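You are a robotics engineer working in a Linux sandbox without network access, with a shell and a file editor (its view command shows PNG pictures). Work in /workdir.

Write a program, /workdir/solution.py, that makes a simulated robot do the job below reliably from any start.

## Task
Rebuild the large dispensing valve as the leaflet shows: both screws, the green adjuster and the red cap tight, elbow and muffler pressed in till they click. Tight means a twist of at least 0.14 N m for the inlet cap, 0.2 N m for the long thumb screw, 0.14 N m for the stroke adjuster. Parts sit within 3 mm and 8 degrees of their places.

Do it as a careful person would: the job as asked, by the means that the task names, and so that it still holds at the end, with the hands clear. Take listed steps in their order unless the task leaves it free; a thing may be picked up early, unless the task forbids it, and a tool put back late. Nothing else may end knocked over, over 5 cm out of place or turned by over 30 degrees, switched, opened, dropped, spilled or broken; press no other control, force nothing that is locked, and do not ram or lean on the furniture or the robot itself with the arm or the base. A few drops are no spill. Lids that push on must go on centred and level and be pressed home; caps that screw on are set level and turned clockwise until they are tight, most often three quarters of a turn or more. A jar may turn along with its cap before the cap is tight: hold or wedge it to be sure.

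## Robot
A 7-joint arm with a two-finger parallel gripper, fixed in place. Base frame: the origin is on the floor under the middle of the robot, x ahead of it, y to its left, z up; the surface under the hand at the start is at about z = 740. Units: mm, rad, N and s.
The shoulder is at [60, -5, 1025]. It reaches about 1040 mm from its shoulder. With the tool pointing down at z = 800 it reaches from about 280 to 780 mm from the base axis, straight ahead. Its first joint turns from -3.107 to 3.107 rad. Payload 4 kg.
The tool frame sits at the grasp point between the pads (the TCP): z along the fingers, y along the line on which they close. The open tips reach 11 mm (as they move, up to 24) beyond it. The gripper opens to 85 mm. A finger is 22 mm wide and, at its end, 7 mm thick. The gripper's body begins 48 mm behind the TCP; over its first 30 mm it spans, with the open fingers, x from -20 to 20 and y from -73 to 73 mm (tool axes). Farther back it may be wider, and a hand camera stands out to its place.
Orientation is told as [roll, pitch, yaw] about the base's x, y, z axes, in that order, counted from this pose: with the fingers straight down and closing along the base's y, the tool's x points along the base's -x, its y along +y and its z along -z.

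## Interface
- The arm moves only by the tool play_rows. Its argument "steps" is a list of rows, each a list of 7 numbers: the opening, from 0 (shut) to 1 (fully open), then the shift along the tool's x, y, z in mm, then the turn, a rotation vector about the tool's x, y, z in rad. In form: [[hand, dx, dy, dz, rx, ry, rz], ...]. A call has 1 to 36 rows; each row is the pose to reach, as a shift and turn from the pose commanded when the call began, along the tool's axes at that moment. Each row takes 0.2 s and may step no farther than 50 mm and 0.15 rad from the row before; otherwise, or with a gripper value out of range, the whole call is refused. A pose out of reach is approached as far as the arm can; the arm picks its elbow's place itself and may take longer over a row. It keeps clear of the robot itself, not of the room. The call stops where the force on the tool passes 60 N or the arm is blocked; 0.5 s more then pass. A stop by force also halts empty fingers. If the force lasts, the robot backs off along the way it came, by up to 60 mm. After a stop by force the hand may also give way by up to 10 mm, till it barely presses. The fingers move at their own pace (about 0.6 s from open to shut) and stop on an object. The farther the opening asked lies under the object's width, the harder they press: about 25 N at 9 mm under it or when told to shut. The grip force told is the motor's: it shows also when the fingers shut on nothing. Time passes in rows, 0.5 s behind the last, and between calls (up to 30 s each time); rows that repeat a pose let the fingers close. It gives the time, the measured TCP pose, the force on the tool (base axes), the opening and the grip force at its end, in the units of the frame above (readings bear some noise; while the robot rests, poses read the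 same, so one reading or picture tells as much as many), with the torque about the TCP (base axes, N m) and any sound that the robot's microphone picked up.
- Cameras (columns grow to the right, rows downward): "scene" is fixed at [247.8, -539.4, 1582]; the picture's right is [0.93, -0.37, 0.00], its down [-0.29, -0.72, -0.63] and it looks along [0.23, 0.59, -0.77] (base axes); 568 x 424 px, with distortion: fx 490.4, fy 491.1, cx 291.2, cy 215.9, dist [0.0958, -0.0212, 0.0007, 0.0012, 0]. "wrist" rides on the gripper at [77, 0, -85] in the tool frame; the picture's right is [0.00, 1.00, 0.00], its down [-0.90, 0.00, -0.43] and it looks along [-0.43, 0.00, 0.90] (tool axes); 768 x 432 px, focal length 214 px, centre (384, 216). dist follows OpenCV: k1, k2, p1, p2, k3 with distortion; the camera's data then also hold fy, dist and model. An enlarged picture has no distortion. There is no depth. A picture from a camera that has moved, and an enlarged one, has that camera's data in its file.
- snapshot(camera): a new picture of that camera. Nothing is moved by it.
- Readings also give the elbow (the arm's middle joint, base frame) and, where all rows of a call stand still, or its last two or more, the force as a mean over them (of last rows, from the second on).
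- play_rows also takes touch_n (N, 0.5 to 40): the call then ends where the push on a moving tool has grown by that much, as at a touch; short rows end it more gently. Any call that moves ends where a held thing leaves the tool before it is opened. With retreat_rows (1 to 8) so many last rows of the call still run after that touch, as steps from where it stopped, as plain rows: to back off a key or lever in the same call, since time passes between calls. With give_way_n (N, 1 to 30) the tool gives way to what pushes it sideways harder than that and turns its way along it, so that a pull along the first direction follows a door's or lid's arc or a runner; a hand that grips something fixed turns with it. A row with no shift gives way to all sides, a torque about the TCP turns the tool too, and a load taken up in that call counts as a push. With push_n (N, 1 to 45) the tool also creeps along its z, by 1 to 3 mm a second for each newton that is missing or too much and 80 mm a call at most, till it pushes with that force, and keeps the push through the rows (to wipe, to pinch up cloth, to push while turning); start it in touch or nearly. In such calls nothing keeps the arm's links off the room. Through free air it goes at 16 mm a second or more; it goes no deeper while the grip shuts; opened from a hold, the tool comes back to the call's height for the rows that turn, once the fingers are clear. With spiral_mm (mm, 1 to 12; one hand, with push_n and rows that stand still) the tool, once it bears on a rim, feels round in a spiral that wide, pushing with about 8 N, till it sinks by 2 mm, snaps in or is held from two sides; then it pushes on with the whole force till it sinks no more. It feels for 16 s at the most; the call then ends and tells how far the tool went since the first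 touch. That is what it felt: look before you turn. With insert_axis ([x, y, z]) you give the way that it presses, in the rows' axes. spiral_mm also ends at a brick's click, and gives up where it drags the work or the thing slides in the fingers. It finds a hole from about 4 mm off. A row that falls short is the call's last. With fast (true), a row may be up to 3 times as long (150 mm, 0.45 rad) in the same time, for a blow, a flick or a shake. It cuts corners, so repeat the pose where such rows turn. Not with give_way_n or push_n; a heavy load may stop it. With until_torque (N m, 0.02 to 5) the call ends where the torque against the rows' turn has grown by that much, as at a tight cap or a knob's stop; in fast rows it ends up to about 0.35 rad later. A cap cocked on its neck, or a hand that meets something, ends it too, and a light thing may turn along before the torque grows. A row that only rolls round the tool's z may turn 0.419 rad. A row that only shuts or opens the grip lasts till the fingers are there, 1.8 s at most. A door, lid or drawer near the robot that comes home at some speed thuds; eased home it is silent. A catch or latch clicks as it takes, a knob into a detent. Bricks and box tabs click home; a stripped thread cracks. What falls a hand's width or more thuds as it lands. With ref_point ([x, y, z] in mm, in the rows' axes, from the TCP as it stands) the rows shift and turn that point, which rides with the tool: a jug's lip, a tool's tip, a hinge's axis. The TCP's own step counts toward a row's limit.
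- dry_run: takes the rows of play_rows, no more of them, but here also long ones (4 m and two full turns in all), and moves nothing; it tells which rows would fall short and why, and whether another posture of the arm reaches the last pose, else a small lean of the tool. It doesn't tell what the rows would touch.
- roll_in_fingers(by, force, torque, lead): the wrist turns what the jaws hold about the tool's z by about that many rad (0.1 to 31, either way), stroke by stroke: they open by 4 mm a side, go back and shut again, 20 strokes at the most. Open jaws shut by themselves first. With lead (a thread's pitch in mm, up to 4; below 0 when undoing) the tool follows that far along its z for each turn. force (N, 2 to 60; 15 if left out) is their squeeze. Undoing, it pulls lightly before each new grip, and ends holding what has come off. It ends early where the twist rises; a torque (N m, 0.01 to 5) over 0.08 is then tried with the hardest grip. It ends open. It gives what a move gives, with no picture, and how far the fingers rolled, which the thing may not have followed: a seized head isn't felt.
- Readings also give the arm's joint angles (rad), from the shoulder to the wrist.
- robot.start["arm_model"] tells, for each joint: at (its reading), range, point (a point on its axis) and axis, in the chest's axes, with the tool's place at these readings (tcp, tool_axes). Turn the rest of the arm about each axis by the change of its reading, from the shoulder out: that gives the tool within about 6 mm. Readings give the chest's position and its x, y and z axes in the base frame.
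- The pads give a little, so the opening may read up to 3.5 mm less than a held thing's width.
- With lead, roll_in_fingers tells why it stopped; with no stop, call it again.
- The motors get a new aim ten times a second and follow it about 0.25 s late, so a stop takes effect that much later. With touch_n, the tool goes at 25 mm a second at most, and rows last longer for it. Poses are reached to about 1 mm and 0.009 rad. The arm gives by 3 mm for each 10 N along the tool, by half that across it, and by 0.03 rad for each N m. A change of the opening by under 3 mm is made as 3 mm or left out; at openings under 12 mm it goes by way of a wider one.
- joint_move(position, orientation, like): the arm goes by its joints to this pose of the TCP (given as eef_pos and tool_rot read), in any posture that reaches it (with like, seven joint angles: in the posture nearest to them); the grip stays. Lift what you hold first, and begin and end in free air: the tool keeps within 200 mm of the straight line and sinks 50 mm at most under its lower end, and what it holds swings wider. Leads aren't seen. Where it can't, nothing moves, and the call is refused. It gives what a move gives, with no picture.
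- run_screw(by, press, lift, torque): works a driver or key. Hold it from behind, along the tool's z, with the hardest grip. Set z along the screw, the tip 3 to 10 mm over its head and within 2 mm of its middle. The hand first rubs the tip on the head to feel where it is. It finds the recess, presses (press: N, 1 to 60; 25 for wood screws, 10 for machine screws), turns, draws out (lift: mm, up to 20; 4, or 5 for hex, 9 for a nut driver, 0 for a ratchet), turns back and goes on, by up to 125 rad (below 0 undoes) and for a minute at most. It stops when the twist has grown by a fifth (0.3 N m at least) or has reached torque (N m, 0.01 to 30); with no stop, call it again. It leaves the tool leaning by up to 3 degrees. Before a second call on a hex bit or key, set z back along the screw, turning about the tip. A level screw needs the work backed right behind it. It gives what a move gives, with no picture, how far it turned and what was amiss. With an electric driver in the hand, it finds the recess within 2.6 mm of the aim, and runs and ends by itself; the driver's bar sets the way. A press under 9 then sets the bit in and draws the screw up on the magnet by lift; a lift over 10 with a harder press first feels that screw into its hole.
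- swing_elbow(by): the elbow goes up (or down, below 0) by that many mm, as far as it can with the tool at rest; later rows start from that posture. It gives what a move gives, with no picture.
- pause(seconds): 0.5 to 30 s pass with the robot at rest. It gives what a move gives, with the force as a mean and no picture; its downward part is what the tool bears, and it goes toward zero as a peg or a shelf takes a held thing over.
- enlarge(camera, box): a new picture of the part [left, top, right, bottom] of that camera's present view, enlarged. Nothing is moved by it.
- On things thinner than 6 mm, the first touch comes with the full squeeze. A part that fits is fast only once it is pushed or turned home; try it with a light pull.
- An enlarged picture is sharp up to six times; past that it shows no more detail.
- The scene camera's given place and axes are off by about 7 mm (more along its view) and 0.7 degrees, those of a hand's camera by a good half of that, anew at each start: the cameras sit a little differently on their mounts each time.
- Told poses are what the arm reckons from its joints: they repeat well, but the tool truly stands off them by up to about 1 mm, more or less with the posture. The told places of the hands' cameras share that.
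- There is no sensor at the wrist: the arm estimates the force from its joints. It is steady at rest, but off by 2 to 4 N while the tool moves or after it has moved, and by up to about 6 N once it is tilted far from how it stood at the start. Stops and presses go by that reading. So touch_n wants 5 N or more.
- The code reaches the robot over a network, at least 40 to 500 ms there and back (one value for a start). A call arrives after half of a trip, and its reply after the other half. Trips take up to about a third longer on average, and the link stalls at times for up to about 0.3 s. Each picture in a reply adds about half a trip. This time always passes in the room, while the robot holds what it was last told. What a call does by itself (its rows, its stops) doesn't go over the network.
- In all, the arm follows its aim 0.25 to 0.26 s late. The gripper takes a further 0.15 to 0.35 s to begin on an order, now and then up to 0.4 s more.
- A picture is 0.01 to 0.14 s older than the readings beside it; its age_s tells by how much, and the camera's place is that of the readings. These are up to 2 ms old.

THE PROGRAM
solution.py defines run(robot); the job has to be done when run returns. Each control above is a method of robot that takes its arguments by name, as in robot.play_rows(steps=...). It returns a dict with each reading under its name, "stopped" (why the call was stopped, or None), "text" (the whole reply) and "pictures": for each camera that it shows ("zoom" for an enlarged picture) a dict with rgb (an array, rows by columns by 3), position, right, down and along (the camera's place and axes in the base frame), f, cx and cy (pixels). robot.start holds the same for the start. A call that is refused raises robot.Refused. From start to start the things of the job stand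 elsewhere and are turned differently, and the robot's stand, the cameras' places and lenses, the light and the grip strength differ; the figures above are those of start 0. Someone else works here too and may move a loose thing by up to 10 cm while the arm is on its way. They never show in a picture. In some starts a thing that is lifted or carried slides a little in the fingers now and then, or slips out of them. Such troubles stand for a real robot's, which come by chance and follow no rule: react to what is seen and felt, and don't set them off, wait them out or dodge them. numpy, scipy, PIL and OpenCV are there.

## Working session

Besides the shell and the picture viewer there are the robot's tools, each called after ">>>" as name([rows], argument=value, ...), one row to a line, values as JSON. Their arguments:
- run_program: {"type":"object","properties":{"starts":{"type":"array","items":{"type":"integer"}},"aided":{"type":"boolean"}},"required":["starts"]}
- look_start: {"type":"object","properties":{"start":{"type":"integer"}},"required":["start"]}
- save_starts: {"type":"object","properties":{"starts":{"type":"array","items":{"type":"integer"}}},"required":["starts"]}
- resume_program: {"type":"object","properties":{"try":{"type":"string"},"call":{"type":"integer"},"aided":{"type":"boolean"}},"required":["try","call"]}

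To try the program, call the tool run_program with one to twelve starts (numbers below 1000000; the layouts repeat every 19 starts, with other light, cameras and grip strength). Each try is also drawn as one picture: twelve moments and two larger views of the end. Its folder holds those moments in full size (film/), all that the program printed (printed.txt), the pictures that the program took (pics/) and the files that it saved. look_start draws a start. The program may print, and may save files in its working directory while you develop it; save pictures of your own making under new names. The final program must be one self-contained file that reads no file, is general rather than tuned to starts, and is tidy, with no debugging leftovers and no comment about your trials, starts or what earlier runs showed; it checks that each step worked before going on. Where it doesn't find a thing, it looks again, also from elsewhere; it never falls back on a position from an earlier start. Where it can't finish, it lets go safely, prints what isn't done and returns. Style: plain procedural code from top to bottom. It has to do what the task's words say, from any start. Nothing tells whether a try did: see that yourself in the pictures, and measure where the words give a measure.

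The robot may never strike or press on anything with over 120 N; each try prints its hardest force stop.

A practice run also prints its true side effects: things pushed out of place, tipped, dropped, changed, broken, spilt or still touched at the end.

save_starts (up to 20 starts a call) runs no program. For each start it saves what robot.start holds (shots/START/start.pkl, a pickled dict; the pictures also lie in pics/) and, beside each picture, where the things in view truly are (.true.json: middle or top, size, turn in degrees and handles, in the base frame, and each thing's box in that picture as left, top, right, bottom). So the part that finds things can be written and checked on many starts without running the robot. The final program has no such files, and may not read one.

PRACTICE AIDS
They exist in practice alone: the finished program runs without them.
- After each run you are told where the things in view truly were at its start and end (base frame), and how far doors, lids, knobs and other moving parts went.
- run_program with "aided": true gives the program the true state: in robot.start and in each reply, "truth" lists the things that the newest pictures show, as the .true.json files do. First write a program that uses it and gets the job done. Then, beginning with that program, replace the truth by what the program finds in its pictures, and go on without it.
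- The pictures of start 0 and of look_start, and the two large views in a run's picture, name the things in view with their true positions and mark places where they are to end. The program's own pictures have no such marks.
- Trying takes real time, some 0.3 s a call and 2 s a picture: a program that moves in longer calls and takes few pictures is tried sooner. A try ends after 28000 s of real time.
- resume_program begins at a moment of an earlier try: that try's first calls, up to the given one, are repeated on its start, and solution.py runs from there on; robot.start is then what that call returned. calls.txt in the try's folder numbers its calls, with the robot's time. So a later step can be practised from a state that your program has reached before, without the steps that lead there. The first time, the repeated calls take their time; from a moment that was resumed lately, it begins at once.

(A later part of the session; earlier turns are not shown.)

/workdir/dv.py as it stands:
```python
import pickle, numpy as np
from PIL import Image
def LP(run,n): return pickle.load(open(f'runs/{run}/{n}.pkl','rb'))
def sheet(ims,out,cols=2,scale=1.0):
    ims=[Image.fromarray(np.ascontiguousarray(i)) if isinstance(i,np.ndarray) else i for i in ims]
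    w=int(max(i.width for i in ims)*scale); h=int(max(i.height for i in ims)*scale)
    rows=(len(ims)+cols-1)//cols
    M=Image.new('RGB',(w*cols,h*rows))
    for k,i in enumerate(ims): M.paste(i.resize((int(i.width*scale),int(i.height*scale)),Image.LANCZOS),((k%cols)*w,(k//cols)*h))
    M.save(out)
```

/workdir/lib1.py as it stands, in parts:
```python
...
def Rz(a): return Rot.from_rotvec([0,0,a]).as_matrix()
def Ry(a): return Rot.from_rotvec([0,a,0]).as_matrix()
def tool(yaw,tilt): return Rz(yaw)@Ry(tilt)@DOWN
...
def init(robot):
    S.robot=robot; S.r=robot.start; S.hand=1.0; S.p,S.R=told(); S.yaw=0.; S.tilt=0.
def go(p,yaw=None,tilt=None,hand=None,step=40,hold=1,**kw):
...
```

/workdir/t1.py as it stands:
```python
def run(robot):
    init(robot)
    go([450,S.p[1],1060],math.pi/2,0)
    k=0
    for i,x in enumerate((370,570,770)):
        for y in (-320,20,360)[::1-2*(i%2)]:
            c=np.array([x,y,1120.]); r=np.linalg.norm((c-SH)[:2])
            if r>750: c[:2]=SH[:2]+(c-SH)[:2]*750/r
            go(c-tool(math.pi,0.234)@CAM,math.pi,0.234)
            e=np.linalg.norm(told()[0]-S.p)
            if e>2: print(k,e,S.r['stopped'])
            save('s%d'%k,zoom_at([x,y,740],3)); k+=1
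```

>>> run_program(starts=[0,1,2,3,4,5,6,7,9,14,15,18])

```text
start 0: the program ran to its end; ended at 31 s after 19 calls; force stops 0; side effects: none; picture: runs/007_start0/film.png
truly, at the start (base frame, mm): carbide seat middle [512.0, 265.0, 749.0], turned -171.0 degrees; lantern ring middle [531.0, -117.0, 747.0], turned -157.0 degrees; stem packing middle [322.0, 54.0, 746.0], turned 122.0 degrees; isolator plate middle [641.0, -68.0, 746.0], turned -3.0 degrees; air cylinder middle [353.0, -213.0, 767.0], turned 40.0 degrees; buffer ring middle [447.0, 218.0, 746.0], turned 150.0 degrees; closing spring middle [662.0, 16.0, 753.0], turned -165.0 degrees; spring cup middle [409.0, 49.0, 745.0], turned -129.0 degrees; cylinder cover middle [476.0, -241.0, 755.0], turned 113.0 degrees; inlet strainer middle [412.0, -65.0, 754.0], turned 67.0 degrees; needle piston middle [348.0, -96.0, 754.0], turned -165.0 degrees; inlet cap middle [674.0, 77.0, 755.0], turned 119.0 degrees; long thumb screw middle [618.0, -188.0, 803.0], turned -90.0 degrees; long thumb screw middle [618.0, -312.0, 803.0], turned -90.0 degrees; stroke adjuster middle [350.0, 227.0, 751.0], turned -41.0 degrees; air elbow middle [414.0, 110.0, 746.0], turned 109.0 degrees
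truly, at the end (base frame, mm): carbide seat middle [512.0, 265.0, 749.0], turned -171.0 degrees; lantern ring middle [531.0, -117.0, 747.0], turned -157.0 degrees; stem packing middle [322.0, 54.0, 746.0], turned 122.0 degrees; isolator plate middle [641.0, -68.0, 746.0], turned -3.0 degrees; air cylinder middle [353.0, -213.0, 767.0], turned 40.0 degrees; buffer ring middle [447.0, 218.0, 746.0], turned 150.0 degrees; closing spring middle [662.0, 16.0, 753.0], turned -165.0 degrees; spring cup middle [409.0, 49.0, 745.0], turned -129.0 degrees; cylinder cover middle [476.0, -241.0, 755.0], turned 113.0 degrees; inlet strainer middle [412.0, -65.0, 754.0], turned 67.0 degrees; needle piston middle [348.0, -96.0, 754.0], turned -165.0 degrees; inlet cap middle [674.0, 77.0, 755.0], turned 119.0 degrees; long thumb screw middle [618.0, -188.0, 803.0], turned -90.0 degrees; long thumb screw middle [618.0, -312.0, 803.0], turned -90.0 degrees; stroke adjuster middle [350.0, 227.0, 751.0], turned -41.0 degrees; air elbow middle [414.0, 110.0, 746.0], turned 109.0 degrees

start 1: the program ran to its end; ended at 39 s after 19 calls; force stops 0; side effects: none; picture: runs/007_start1/film.png
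truly, at the start (base frame, mm): carbide seat middle [449.0, 313.0, 749.0], turned -85.0 degrees; lantern ring middle [517.0, 474.0, 747.0], turned 150.0 degrees; stem packing middle [666.0, 468.0, 746.0], turned 11.0 degrees; isolator plate middle [448.0, -234.0, 746.0], turned -88.0 degrees; air cylinder middle [493.0, -24.0, 767.0], turned 76.0 degrees; buffer ring middle [316.0, 24.0, 746.0], turned 42.0 degrees; closing spring middle [459.0, 237.0, 753.0], turned -41.0 degrees; spring cup middle [377.0, 385.0, 745.0], turned 9.0 degrees; cylinder cover middle [376.0, 149.0, 755.0], turned 156.0 degrees; inlet strainer middle [669.0, 22.0, 754.0], turned -155.0 degrees; needle piston middle [386.0, -15.0, 754.0], turned -170.0 degrees; inlet cap middle [456.0, 406.0, 755.0], turned -165.0 degrees; long thumb screw middle [618.0, -38.0, 803.0], turned -90.0 degrees; long thumb screw middle [618.0, -162.0, 803.0], turned -90.0 degrees; stroke adjuster middle [397.0, 242.0, 750.0], turned -138.0 degrees; air elbow middle [665.0, 158.0, 746.0], turned -73.0 degrees
truly, at the end (base frame, mm): carbide seat middle [449.0, 313.0, 749.0], turned -85.0 degrees; lantern ring middle [517.0, 474.0, 747.0], turned 150.0 degrees; stem packing middle [666.0, 468.0, 746.0], turned 11.0 degrees; isolator plate middle [448.0, -234.0, 746.0], turned -88.0 degrees; air cylinder middle [493.0, -24.0, 767.0], turned 76.0 degrees; buffer ring middle [316.0, 24.0, 746.0], turned 42.0 degrees; closing spring middle [459.0, 237.0, 753.0], turned -41.0 degrees; spring cup middle [377.0, 385.0, 745.0], turned 9.0 degrees; cylinder cover middle [376.0, 149.0, 755.0], turned 156.0 degrees; inlet strainer middle [669.0, 22.0, 754.0], turned -155.0 degrees; needle piston middle [386.0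, -15.0, 754.0], turned -170.0 degrees; inlet cap middle [456.0, 406.0, 755.0], turned -165.0 degrees; long thumb screw middle [618.0, -38.0, 803.0], turned -90.0 degrees; long thumb screw middle [618.0, -162.0, 803.0], turned -90.0 degrees; stroke adjuster middle [397.0, 242.0, 750.0], turned -138.0 degrees; air elbow middle [665.0, 158.0, 746.0], turned -73.0 degrees

start 2: the program ran to its end; ended at 15 s after 19 calls; force stops 0; side effects: none; picture: runs/007_start2/film.png
truly, at the start (base frame, mm): carbide seat middle [688.0, 340.0, 749.0], turned -142.0 degrees; lantern ring middle [424.0, 248.0, 747.0], turned 7.0 degrees; stem packing middle [497.0, 283.0, 746.0], turned -69.0 degrees; isolator plate middle [357.0, 81.0, 746.0], turned 174.0 degrees; air cylinder middle [517.0, -289.0, 767.0], turned 162.0 degrees; buffer ring middle [612.0, 21.0, 746.0], turned -176.0 degrees; closing spring middle [447.0, 59.0, 753.0], turned 74.0 degrees; spring cup middle [397.0, 201.0, 745.0], turned 2.0 degrees; cylinder cover middle [432.0, -179.0, 755.0], turned 150.0 degrees; inlet strainer middle [415.0, 298.0, 754.0], turned -141.0 degrees; needle piston middle [623.0, 92.0, 754.0], turned 128.0 degrees; inlet cap middle [615.0, -77.0, 755.0], turned -146.0 degrees; long thumb screw middle [618.0, -188.0, 803.0], turned -90.0 degrees; long thumb screw middle [618.0, -312.0, 803.0], turned -90.0 degrees; stroke adjuster middle [493.0, 153.0, 751.0], turned -162.0 degrees; air elbow middle [399.0, 141.0, 746.0], turned -27.0 degrees
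truly, at the end (base frame, mm): carbide seat middle [688.0, 340.0, 749.0], turned -142.0 degrees; lantern ring middle [424.0, 248.0, 747.0], turned 7.0 degrees; stem packing middle [497.0, 283.0, 746.0], turned -69.0 degrees; isolator plate middle [357.0, 81.0, 746.0], turned 174.0 degrees; air cylinder middle [517.0, -289.0, 767.0], turned 162.0 degrees; buffer ring middle [612.0, 21.0, 746.0], turned -176.0 degrees; closing spring middle [447.0, 59.0, 753.0], turned 74.0 degrees; spring cup middle [397.0, 201.0, 745.0], turned 2.0 degrees; cylinder cover middle [432.0, -179.0, 755.0], turned 150.0 degrees; inlet strainer middle [415.0, 298.0, 754.0], turned -141.0 degrees; needle piston middle [623.0, 92.0, 754.0], turned 128.0 degrees; inlet cap middle [615.0, -77.0, 755.0], turned -146.0 degrees; long thumb screw middle [618.0, -188.0, 803.0], turned -90.0 degrees; long thumb screw middle [618.0, -312.0, 803.0], turned -90.0 degrees; stroke adjuster middle [493.0, 153.0, 751.0], turned -162.0 degrees; air elbow middle [399.0, 141.0, 746.0], turned -27.0 degrees
0 425.57653836503897 None
1 150.28902668654905 None
2 309.1779052948171 None
3 326.4792538912445 None
4 431.9843015725633 None
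5 699.9740076987475 None
6 822.3073579491085 None
7 384.71826341103935 None
8 394.35707454594484 None

start 3: the program ran to its end; ended at 30 s after 19 calls; force stops 0; side effects: none; picture: runs/007_start3/film.png
truly, at the start (base frame, mm): carbide seat middle [623.0, 314.0, 749.0], turned 153.0 degrees; lantern ring middle [369.0, 185.0, 747.0], turned 179.0 degrees; stem packing middle [347.0, 74.0, 746.0], turned -54.0 degrees; isolator plate middle [614.0, -60.0, 746.0], turned -131.0 degrees; air cylinder middle [439.0, -127.0, 767.0], turned -175.0 degrees; buffer ring middle [744.0, 349.0, 746.0], turned 61.0 degrees; closing spring middle [390.0, 118.0, 753.0], turned -127.0 degrees; spring cup middle [360.0, 288.0, 745.0], turned -118.0 degrees; cylinder cover middle [382.0, -253.0, 755.0], turned 48.0 degrees; inlet strainer middle [300.0, 40.0, 754.0], turned 71.0 degrees; needle piston middle [365.0, -403.0, 754.0], turned 9.0 degrees; inlet cap middle [454.0, 177.0, 755.0], turned 135.0 degrees; long thumb screw middle [568.0, -188.0, 803.0], turned -90.0 degrees; long thumb screw middle [568.0, -312.0, 803.0], turned -90.0 degrees; stroke adjuster middle [537.0, 16.0, 751.0], turned -67.0 degrees; air elbow middle [450.0, 297.0, 746.0], turned -24.0 degrees
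truly, at the end (base frame, mm): carbide seat middle [623.0, 314.0, 749.0], turned 153.0 degrees; lantern ring middle [369.0, 185.0, 747.0], turned 179.0 degrees; stem packing middle [347.0, 74.0, 746.0], turned -54.0 degrees; isolator plate middle [614.0, -60.0, 746.0], turned -131.0 degrees; air cylinder middle [439.0, -127.0, 767.0], turned -175.0 degrees; buffer ring middle [744.0, 349.0, 746.0], turned 61.0 degrees; closing spring middle [390.0, 118.0, 753.0], turned -127.0 degrees; spring cup middle [360.0, 288.0, 745.0], turned -118.0 degrees; cylinder cover middle [382.0, -253.0, 755.0], turned 48.0 degrees; inlet strainer middle [300.0, 40.0, 754.0], turned 71.0 degrees; needle piston middle [365.0, -403.0, 754.0], turned 9.0 degrees; inlet cap middle [454.0, 177.0, 755.0], turned 135.0 degrees; long thumb screw middle [568.0, -188.0, 803.0], turned -90.0 degrees; stroke adjuster middle [537.0, 16.0, 751.0], turned -67.0 degrees; air elbow middle [450.0, 297.0, 746.0], turned -24.0 degrees; exhaust muffler middle [514.0, 248.0, 749.0], turned 113.0 degrees

start 4: the program ran to its end; ended at 19 s after 19 calls; force stops 0; side effects: none; picture: runs/007_start4/film.png
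truly, at the start (base frame, mm): carbide seat middle [466.0, 156.0, 749.0], turned 54.0 degrees; lantern ring middle [566.0, 286.0, 747.0], turned 129.0 degrees; stem packing middle [835.0, 378.0, 746.0], turned -114.0 degrees; isolator plate middle [451.0, -90.0, 746.0], turned -32.0 degrees; air cylinder middle [592.0, -207.0, 767.0], turned 170.0 degrees; buffer ring middle [681.0, 73.0, 746.0], turned 148.0 degrees; closing spring middle [540.0, 415.0, 753.0], turned -140.0 degrees; spring cup middle [633.0, 419.0, 745.0], turned 94.0 degrees; cylinder cover middle [566.0, -45.0, 755.0], turned -91.0 degrees; inlet strainer middle [612.0, 336.0, 754.0], turned 19.0 degrees; needle piston middle [475.0, 62.0, 754.0], turned 71.0 degrees; inlet cap middle [666.0, 16.0, 755.0], turned -117.0 degrees; long thumb screw middle [718.0, -38.0, 803.0], turned -90.0 degrees; long thumb screw middle [718.0, -162.0, 803.0], turned -90.0 degrees; stroke adjuster middle [489.0, 313.0, 751.0], turned 131.0 degrees; air elbow middle [719.0, 223.0, 746.0], turned 31.0 degrees
truly, at the end (base frame, mm): carbide seat middle [466.0, 156.0, 749.0], turned 54.0 degrees; lantern ring middle [566.0, 286.0, 747.0], turned 129.0 degrees; stem packing middle [835.0, 378.0, 746.0], turned -114.0 degrees; isolator plate middle [451.0, -90.0, 746.0], turned -32.0 degrees; air cylinder middle [592.0, -207.0, 767.0], turned 170.0 degrees; buffer ring middle [681.0, 73.0, 746.0], turned 148.0 degrees; closing spring middle [540.0, 415.0, 753.0], turned -140.0 degrees; spring cup middle [633.0, 419.0, 745.0], turned 94.0 degrees; cylinder cover middle [566.0, -45.0, 755.0], turned -91.0 degrees; needle piston middle [475.0, 62.0, 754.0], turned 71.0 degrees; inlet cap middle [666.0, 16.0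, 755.0], turned -117.0 degrees; long thumb screw middle [718.0, -38.0, 803.0], turned -90.0 degrees; long thumb screw middle [718.0, -162.0, 803.0], turned -90.0 degrees; stroke adjuster middle [489.0, 313.0, 751.0], turned 131.0 degrees; air elbow middle [719.0, 223.0, 746.0], turned 31.0 degrees; exhaust muffler middle [668.0, 369.0, 749.0], turned 161.0 degrees
0 666.654917642231 None
1 336.3158319719117 None
2 116.83549716847092 None
3 240.87541708782902 None
4 464.14745833637795 None
5 672.3134241694576 None
6 775.2183076066079 None
7 346.23050857930775 None
8 369.5528878114161 None

start 5: the program ran to its end; ended at 21 s after 19 calls; force stops 0; side effects: none; picture: runs/007_start5/film.png
truly, at the start (base frame, mm): carbide seat middle [395.0, 256.0, 749.0], turned -99.0 degrees; lantern ring middle [511.0, -165.0, 747.0], turned 155.0 degrees; stem packing middle [348.0, 205.0, 746.0], turned -90.0 degrees; isolator plate middle [716.0, -344.0, 746.0], turned 12.0 degrees; air cylinder middle [355.0, -209.0, 767.0], turned 32.0 degrees; buffer ring middle [583.0, 125.0, 746.0], turned -142.0 degrees; closing spring middle [461.0, 320.0, 753.0], turned 47.0 degrees; spring cup middle [310.0, 249.0, 745.0], turned -24.0 degrees; cylinder cover middle [393.0, -31.0, 755.0], turned -17.0 degrees; inlet strainer middle [600.0, 80.0, 754.0], turned 19.0 degrees; needle piston middle [537.0, -326.0, 754.0], turned 162.0 degrees; inlet cap middle [683.0, -20.0, 755.0], turned 178.0 degrees; long thumb screw middle [618.0, -188.0, 803.0], turned -90.0 degrees; long thumb screw middle [618.0, -312.0, 803.0], turned -90.0 degrees; stroke adjuster middle [627.0, 18.0, 751.0], turned 90.0 degrees; air elbow middle [416.0, 58.0, 746.0], turned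 -20.0 degrees
truly, at the end (base frame, mm): carbide seat middle [395.0, 256.0, 749.0], turned -99.0 degrees; lantern ring middle [511.0, -165.0, 747.0], turned 155.0 degrees; stem packing middle [348.0, 205.0, 746.0], turned -90.0 degrees; isolator plate middle [716.0, -344.0, 746.0], turned 12.0 degrees; air cylinder middle [355.0, -209.0, 767.0], turned 32.0 degrees; buffer ring middle [583.0, 125.0, 746.0], turned -142.0 degrees; closing spring middle [461.0, 320.0, 753.0], turned 47.0 degrees; spring cup middle [310.0, 249.0, 745.0], turned -24.0 degrees; cylinder cover middle [393.0, -31.0, 755.0], turned -17.0 degrees; inlet strainer middle [600.0, 80.0, 754.0], turned 19.0 degrees; needle piston middle [537.0, -326.0, 754.0], turned 162.0 degrees; inlet cap middle [683.0, -20.0, 755.0], turned 178.0 degrees; long thumb screw middle [618.0, -188.0, 803.0], turned -90.0 degrees; long thumb screw middle [618.0, -312.0, 803.0], turned -90.0 degrees; stroke adjuster middle [627.0, 18.0, 751.0], turned 90.0 degrees; air elbow middle [416.0, 58.0, 746.0], turned -20.0 degrees
0 628.8881161379807 None
1 304.7435983733132 None
2 147.34309384353267 None
3 276.0120462559835 None
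4 449.457097753403 None
5 659.0495164486296 None
6 760.9401397376325 None
7 675.1316109862809 None
8 674.7792397314262 None

start 6: the program ran to its end; ended at 18 s after 19 calls; force stops 0; side effects: none; picture: runs/007_start6/film.png
truly, at the start (base frame, mm): carbide seat middle [591.0, 189.0, 749.0], turned 87.0 degrees; lantern ring middle [672.0, 366.0, 747.0], turned -95.0 degrees; stem packing middle [391.0, 354.0, 746.0], turned -69.0 degrees; isolator plate middle [311.0, 77.0, 746.0], turned 34.0 degrees; air cylinder middle [472.0, -128.0, 767.0], turned 151.0 degrees; buffer ring middle [498.0, 332.0, 746.0], turned 54.0 degrees; closing spring middle [414.0, 271.0, 753.0], turned -175.0 degrees; spring cup middle [265.0, 258.0, 745.0], turned 112.0 degrees; cylinder cover middle [450.0, -26.0, 755.0], turned -4.0 degrees; inlet strainer middle [509.0, 229.0, 754.0], turned -150.0 degrees; needle piston middle [461.0, -274.0, 754.0], turned -79.0 degrees; inlet cap middle [462.0, 248.0, 755.0], turned 167.0 degrees; long thumb screw middle [568.0, -88.0, 803.0], turned -90.0 degrees; long thumb screw middle [568.0, -212.0, 803.0], turned -90.0 degrees; stroke adjuster middle [632.0, 89.0, 751.0], turned 62.0 degrees; air elbow middle [331.0, 424.0, 746.0], turned -50.0 degrees
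truly, at the end (base frame, mm): carbide seat middle [591.0, 189.0, 749.0], turned 87.0 degrees; lantern ring middle [672.0, 366.0, 747.0], turned -95.0 degrees; stem packing middle [391.0, 354.0, 746.0], turned -69.0 degrees; isolator plate middle [311.0, 77.0, 746.0], turned 34.0 degrees; air cylinder middle [472.0, -128.0, 767.0], turned 151.0 degrees; buffer ring middle [498.0, 332.0, 746.0], turned 54.0 degrees; closing spring middle [414.0, 271.0, 753.0], turned -175.0 degrees; spring cup middle [265.0, 258.0, 745.0], turned 112.0 degrees; cylinder cover middle [450.0, -26.0, 755.0], turned -4.0 degrees; inlet strainer middle [509.0, 229.0, 754.0], turned -150.0 degrees; needle piston middle [461.0, -274.0, 754.0], turned -79.0 degrees; inlet cap middle [462.0, 248.0, 755.0], turned 167.0 degrees; long thumb screw middle [568.0, -88.0, 803.0], turned -90.0 degrees; long thumb screw middle [568.0, -212.0, 803.0], turned -90.0 degrees; stroke adjuster middle [632.0, 89.0, 751.0], turned 62.0 degrees; air elbow middle [331.0, 424.0, 746.0], turned -50.0 degrees
0 510.9290433348032 None
1 204.13231336881935 None
2 232.44749824817254 None
3 268.24164433994616 None
4 444.1957591307646 None
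5 686.0151250818178 None
6 807.0470885777482 None
7 358.71121545358534 None
8 351.1474671776842 None

start 7: the program ran to its end; ended at 25 s after 19 calls; force stops 0; side effects: none; picture: runs/007_start7/film.png
truly, at the start (base frame, mm): carbide seat middle [650.0, -33.0, 749.0], turned 69.0 degrees; lantern ring middle [459.0, -121.0, 747.0], turned -144.0 degrees; stem packing middle [427.0, 65.0, 746.0], turned -178.0 degrees; isolator plate middle [421.0, -302.0, 746.0], turned 50.0 degrees; air cylinder middle [453.0, -402.0, 767.0], turned -3.0 degrees; buffer ring middle [322.0, 197.0, 746.0], turned -127.0 degrees; closing spring middle [515.0, 187.0, 753.0], turned 138.0 degrees; spring cup middle [450.0, -28.0, 745.0], turned 132.0 degrees; cylinder cover middle [333.0, 63.0, 755.0], turned 76.0 degrees; inlet strainer middle [399.0, 22.0, 754.0], turned -113.0 degrees; needle piston middle [374.0, -169.0, 754.0], turned 142.0 degrees; inlet cap middle [402.0, 245.0, 755.0], turned -141.0 degrees; long thumb screw middle [618.0, -188.0, 803.0], turned -90.0 degrees; long thumb screw middle [618.0, -312.0, 803.0], turned -90.0 degrees; stroke adjuster middle [461.0, 127.0, 751.0], turned 114.0 degrees; air elbow middle [532.0, 240.0, 746.0], turned -9.0 degrees
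truly, at the end (base frame, mm): carbide seat middle [650.0, -33.0, 749.0], turned 69.0 degrees; lantern ring middle [459.0, -121.0, 747.0], turned -144.0 degrees; stem packing middle [427.0, 65.0, 746.0], turned -178.0 degrees; isolator plate middle [421.0, -302.0, 746.0], turned 50.0 degrees; air cylinder middle [453.0, -402.0, 767.0], turned -3.0 degrees; buffer ring middle [322.0, 197.0, 746.0], turned -127.0 degrees; closing spring middle [515.0, 187.0, 753.0], turned 138.0 degrees; spring cup middle [450.0, -28.0, 745.0], turned 132.0 degrees; cylinder cover middle [333.0, 63.0, 755.0], turned 76.0 degrees; inlet strainer middle [399.0, 22.0, 754.0], turned -113.0 degrees; needle piston middle [374.0, -169.0, 754.0], turned 142.0 degrees; inlet cap middle [402.0, 245.0, 755.0], turned -141.0 degrees; long thumb screw middle [618.0, -188.0, 803.0], turned -90.0 degrees; long thumb screw middle [618.0, -312.0, 803.0], turned -90.0 degrees; stroke adjuster middle [461.0, 127.0, 751.0], turned 114.0 degrees; air elbow middle [532.0, 240.0, 746.0], turned -9.0 degrees
0 511.6635914151214 None
1 203.64267679082562 None
2 229.6749287037074 None
3 266.2120342799131 None
4 445.96416095750936 None
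5 682.1103638110735 None
6 802.6226410032942 None
7 355.9270117424213 None
8 352.65585051562067 None

start 9: the program ran to its end; ended at 18 s after 19 calls; force stops 0; side effects: none; picture: runs/007_start9/film.png
truly, at the start (base frame, mm): carbide seat middle [738.0, -35.0, 749.0], turned 67.0 degrees; lantern ring middle [470.0, -23.0, 747.0], turned 88.0 degrees; stem packing middle [543.0, 150.0, 746.0], turned -172.0 degrees; isolator plate middle [440.0, -376.0, 746.0], turned 143.0 degrees; air cylinder middle [575.0, -407.0, 767.0], turned -63.0 degrees; buffer ring middle [708.0, 34.0, 746.0], turned 53.0 degrees; closing spring middle [759.0, 29.0, 753.0], turned -174.0 degrees; spring cup middle [443.0, 246.0, 745.0], turned -60.0 degrees; cylinder cover middle [592.0, -172.0, 755.0], turned 154.0 degrees; inlet strainer middle [606.0, 190.0, 754.0], turned -6.0 degrees; needle piston middle [469.0, -225.0, 754.0], turned -5.0 degrees; inlet cap middle [596.0, 136.0, 755.0], turned -130.0 degrees; long thumb screw middle [718.0, -238.0, 803.0], turned -90.0 degrees; long thumb screw middle [718.0, -362.0, 803.0], turned -90.0 degrees; stroke adjuster middle [472.0, 309.0, 751.0], turned -170.0 degrees; air elbow middle [773.0, 110.0, 746.0], turned -100.0 degrees
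truly, at the end (base frame, mm): carbide seat middle [738.0, -35.0, 749.0], turned 67.0 degrees; lantern ring middle [470.0, -23.0, 747.0], turned 88.0 degrees; stem packing middle [543.0, 150.0, 746.0], turned -172.0 degrees; isolator plate middle [440.0, -376.0, 746.0], turned 143.0 degrees; air cylinder middle [575.0, -407.0, 767.0], turned -63.0 degrees; buffer ring middle [708.0, 34.0, 746.0], turned 53.0 degrees; closing spring middle [759.0, 29.0, 753.0], turned -174.0 degrees; spring cup middle [443.0, 246.0, 745.0], turned -60.0 degrees; cylinder cover middle [592.0, -172.0, 755.0], turned 154.0 degrees; inlet strainer middle [606.0, 190.0, 754.0], turned -6.0 degrees; needle piston middle [469.0, -225.0, 754.0], turned -5.0 degrees; inlet cap middle [596.0, 136.0, 755.0], turned -130.0 degrees; long thumb screw middle [718.0, -238.0, 803.0], turned -90.0 degrees; long thumb screw middle [718.0, -362.0, 803.0], turned -90.0 degrees; stroke adjuster middle [472.0, 309.0, 751.0], turned -170.0 degrees; air elbow middle [773.0, 110.0, 746.0], turned -100.0 degrees
0 570.579555823076 None
1 254.88707416464047 None
2 188.56313164163242 None
3 264.8789622191966 None
4 443.33942219281596 None
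5 673.367512120373 None
6 755.8523297840236 None
7 654.0408233708445 None
8 661.9330418558745 None

start 14: the program ran to its end; ended at 18 s after 19 calls; force stops 0; side effects: none; picture: runs/007_start14/film.png
truly, at the start (base frame, mm): carbide seat middle [378.0, 7.0, 749.0], turned 99.0 degrees; lantern ring middle [611.0, 230.0, 747.0], turned 160.0 degrees; stem packing middle [719.0, 130.0, 746.0], turned 138.0 degrees; isolator plate middle [557.0, -294.0, 746.0], turned -92.0 degrees; air cylinder middle [463.0, -321.0, 767.0], turned -139.0 degrees; buffer ring middle [716.0, 47.0, 746.0], turned -130.0 degrees; closing spring middle [415.0, 299.0, 753.0], turned -36.0 degrees; spring cup middle [532.0, 130.0, 745.0], turned -177.0 degrees; cylinder cover middle [446.0, -102.0, 755.0], turned 143.0 degrees; inlet strainer middle [578.0, -118.0, 754.0], turned 58.0 degrees; needle piston middle [636.0, -23.0, 754.0], turned 65.0 degrees; inlet cap middle [592.0, 159.0, 755.0], turned 10.0 degrees; long thumb screw middle [668.0, -188.0, 803.0], turned -90.0 degrees; long thumb screw middle [668.0, -312.0, 803.0], turned -90.0 degrees; stroke adjuster middle [707.0, 204.0, 751.0], turned 40.0 degrees; air elbow middle [484.0, 13.0, 746.0], turned -151.0 degrees
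truly, at the end (base frame, mm): carbide seat middle [378.0, 7.0, 749.0], turned 99.0 degrees; lantern ring middle [611.0, 230.0, 747.0], turned 160.0 degrees; stem packing middle [719.0, 130.0, 746.0], turned 138.0 degrees; isolator plate middle [557.0, -294.0, 746.0], turned -92.0 degrees; air cylinder middle [463.0, -321.0, 767.0], turned -139.0 degrees; buffer ring middle [716.0, 47.0, 746.0], turned -130.0 degrees; closing spring middle [415.0, 299.0, 753.0], turned -36.0 degrees; spring cup middle [532.0, 130.0, 745.0], turned -177.0 degrees; cylinder cover middle [446.0, -102.0, 755.0], turned 143.0 degrees; inlet strainer middle [578.0, -118.0, 754.0], turned 58.0 degrees; needle piston middle [636.0, -23.0, 754.0], turned 65.0 degrees; inlet cap middle [592.0, 159.0, 755.0], turned 10.0 degrees; long thumb screw middle [668.0, -188.0, 803.0], turned -90.0 degrees; long thumb screw middle [668.0, -312.0, 803.0], turned -90.0 degrees; stroke adjuster middle [707.0, 204.0, 751.0], turned 40.0 degrees; air elbow middle [484.0, 13.0, 746.0], turned -151.0 degrees
0 601.8817745656845 None
1 282.2295283272006 None
2 168.1059019320114 None
3 280.8529881226719 None
4 442.86978510567 None
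5 660.6759294575459 None
6 772.7427103280257 None
7 677.6837988029956 None
8 380.6276318370547 None

start 15: the program ran to its end; ended at 16 s after 19 calls; force stops 0; side effects: none; picture: runs/007_start15/film.png
truly, at the start (base frame, mm): carbide seat middle [663.0, 398.0, 749.0], turned -104.0 degrees; lantern ring middle [626.0, 258.0, 747.0], turned 109.0 degrees; stem packing middle [834.0, 400.0, 746.0], turned 177.0 degrees; isolator plate middle [874.0, -148.0, 746.0], turned 100.0 degrees; air cylinder middle [444.0, 113.0, 767.0], turned 48.0 degrees; buffer ring middle [725.0, 163.0, 746.0], turned -44.0 degrees; closing spring middle [497.0, 359.0, 753.0], turned 102.0 degrees; spring cup middle [455.0, 396.0, 745.0], turned 83.0 degrees; cylinder cover middle [587.0, -134.0, 755.0], turned -76.0 degrees; inlet strainer middle [667.0, 242.0, 754.0], turned -69.0 degrees; needle piston middle [711.0, 115.0, 755.0], turned 42.0 degrees; inlet cap middle [529.0, 234.0, 755.0], turned -171.0 degrees; long thumb screw middle [718.0, -88.0, 803.0], turned -90.0 degrees; long thumb screw middle [718.0, -212.0, 803.0], turned -90.0 degrees; stroke adjuster middle [407.0, 257.0, 751.0], turned -121.0 degrees; air elbow middle [561.0, 13.0, 749.0], turned 145.0 degrees
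truly, at the end (base frame, mm): carbide seat middle [663.0, 398.0, 749.0], turned -104.0 degrees; lantern ring middle [626.0, 258.0, 747.0], turned 109.0 degrees; stem packing middle [834.0, 400.0, 746.0], turned 177.0 degrees; isolator plate middle [874.0, -148.0, 746.0], turned 100.0 degrees; air cylinder middle [444.0, 113.0, 767.0], turned 48.0 degrees; buffer ring middle [725.0, 163.0, 746.0], turned -44.0 degrees; closing spring middle [497.0, 359.0, 753.0], turned 102.0 degrees; spring cup middle [455.0, 396.0, 745.0], turned 83.0 degrees; cylinder cover middle [587.0, -134.0, 755.0], turned -76.0 degrees; needle piston middle [711.0, 115.0, 755.0], turned 42.0 degrees; inlet cap middle [529.0, 234.0, 755.0], turned -171.0 degrees; long thumb screw middle [718.0, -88.0, 803.0], turned -90.0 degrees; long thumb screw middle [718.0, -212.0, 803.0], turned -90.0 degrees; stroke adjuster middle [407.0, 257.0, 751.0], turned -121.0 degrees; air elbow middle [561.0, 13.0, 749.0], turned 145.0 degrees; exhaust muffler middle [644.0, 313.0, 749.0], turned -104.0 degrees
0 464.70795414739734 None
1 174.91987229443072 None
2 276.9155417427353 None
3 293.8186795087697 None
4 430.89566000617117 None
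5 698.8248890031272 None
6 820.4045337779974 None
7 374.7156988848907 None
8 365.790946909458 None

start 18: the program ran to its end; ended at 37 s after 19 calls; force stops 0; side effects: none; picture: runs/007_start18/film.png
truly, at the start (base frame, mm): carbide seat middle [576.0, 172.0, 749.0], turned 172.0 degrees; lantern ring middle [528.0, -56.0, 747.0], turned -120.0 degrees; stem packing middle [551.0, 264.0, 746.0], turned 172.0 degrees; isolator plate middle [544.0, -172.0, 746.0], turned 102.0 degrees; air cylinder middle [559.0, -432.0, 767.0], turned -166.0 degrees; buffer ring middle [591.0, 129.0, 746.0], turned -124.0 degrees; closing spring middle [735.0, 57.0, 753.0], turned -66.0 degrees; spring cup middle [530.0, 54.0, 745.0], turned -41.0 degrees; cylinder cover middle [730.0, -113.0, 755.0], turned -123.0 degrees; inlet strainer middle [538.0, -14.0, 754.0], turned 167.0 degrees; needle piston middle [446.0, -182.0, 754.0], turned 169.0 degrees; inlet cap middle [428.0, -47.0, 755.0], turned -48.0 degrees; long thumb screw middle [718.0, -238.0, 803.0], turned -90.0 degrees; long thumb screw middle [718.0, -362.0, 803.0], turned -90.0 degrees; stroke adjuster middle [630.0, 114.0, 751.0], turned -23.0 degrees; air elbow middle [498.0, 203.0, 746.0], turned 148.0 degrees
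truly, at the end (base frame, mm): carbide seat middle [576.0, 172.0, 749.0], turned 172.0 degrees; lantern ring middle [528.0, -56.0, 747.0], turned -120.0 degrees; stem packing middle [551.0, 264.0, 746.0], turned 172.0 degrees; isolator plate middle [544.0, -172.0, 746.0], turned 102.0 degrees; air cylinder middle [559.0, -432.0, 767.0], turned -166.0 degrees; buffer ring middle [591.0, 129.0, 746.0], turned -124.0 degrees; closing spring middle [735.0, 57.0, 753.0], turned -66.0 degrees; spring cup middle [530.0, 54.0, 745.0], turned -41.0 degrees; cylinder cover middle [730.0, -113.0, 755.0], turned -123.0 degrees; inlet strainer middle [538.0, -14.0, 754.0], turned 167.0 degrees; needle piston middle [446.0, -182.0, 754.0], turned 169.0 degrees; inlet cap middle [428.0, -47.0, 755.0], turned -48.0 degrees; long thumb screw middle [718.0, -238.0, 803.0], turned -90.0 degrees; long thumb screw middle [718.0, -362.0, 803.0], turned -90.0 degrees; stroke adjuster middle [630.0, 114.0, 751.0], turned -23.0 degrees; air elbow middle [498.0, 203.0, 746.0], turned 148.0 degrees
```

```bash
ls /workdir/runs
```

```text
002_start0
003_start0
004_start0
005_start0
006_start0
007_start0
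007_start1
007_start14
007_start15
007_start18
007_start2
007_start3
007_start4
007_start5
007_start6
007_start7
007_start9
```

```bash
cd /workdir
sed -i 's/S.yaw=0.; S.tilt=0./S.tilt=0.; S.yaw=2*math.pi*round((math.atan2(S.p[1],S.p[0]-60)+S.r["joint angles"][6]+math.pi)\/(2*math.pi))/' lib1.py
sed -i 's/go(\[450,S.p\[1\],1060\],math.pi\/2,0)/go([450,S.p[1],1060],math.pi,0)/' t1.py
cat lib1.py t1.py > solution.py
python3 - <<'EOF'
import pickle
print([pickle.load(open(f'shots/{s}/start.pkl','rb'))['joint angles'] for s in (1,2,4,16,17)])
EOF
```

```text
[[-0.188, 0.49, 0.588, 1.37, -0.271, 1.361, -2.361], [-0.723, 0.442, -1.464, 1.463, 0.44, 1.621, 2.435], [1.068, 0.286, 0.003, 1.466, -0.002, 1.389, 2.077], [-0.627, 0.553, -1.134, 1.419, 0.499, 1.48, 2.649], [1.114, 0.297, -0.03, 1.463, 0.009, 1.382, 1.997]]
```

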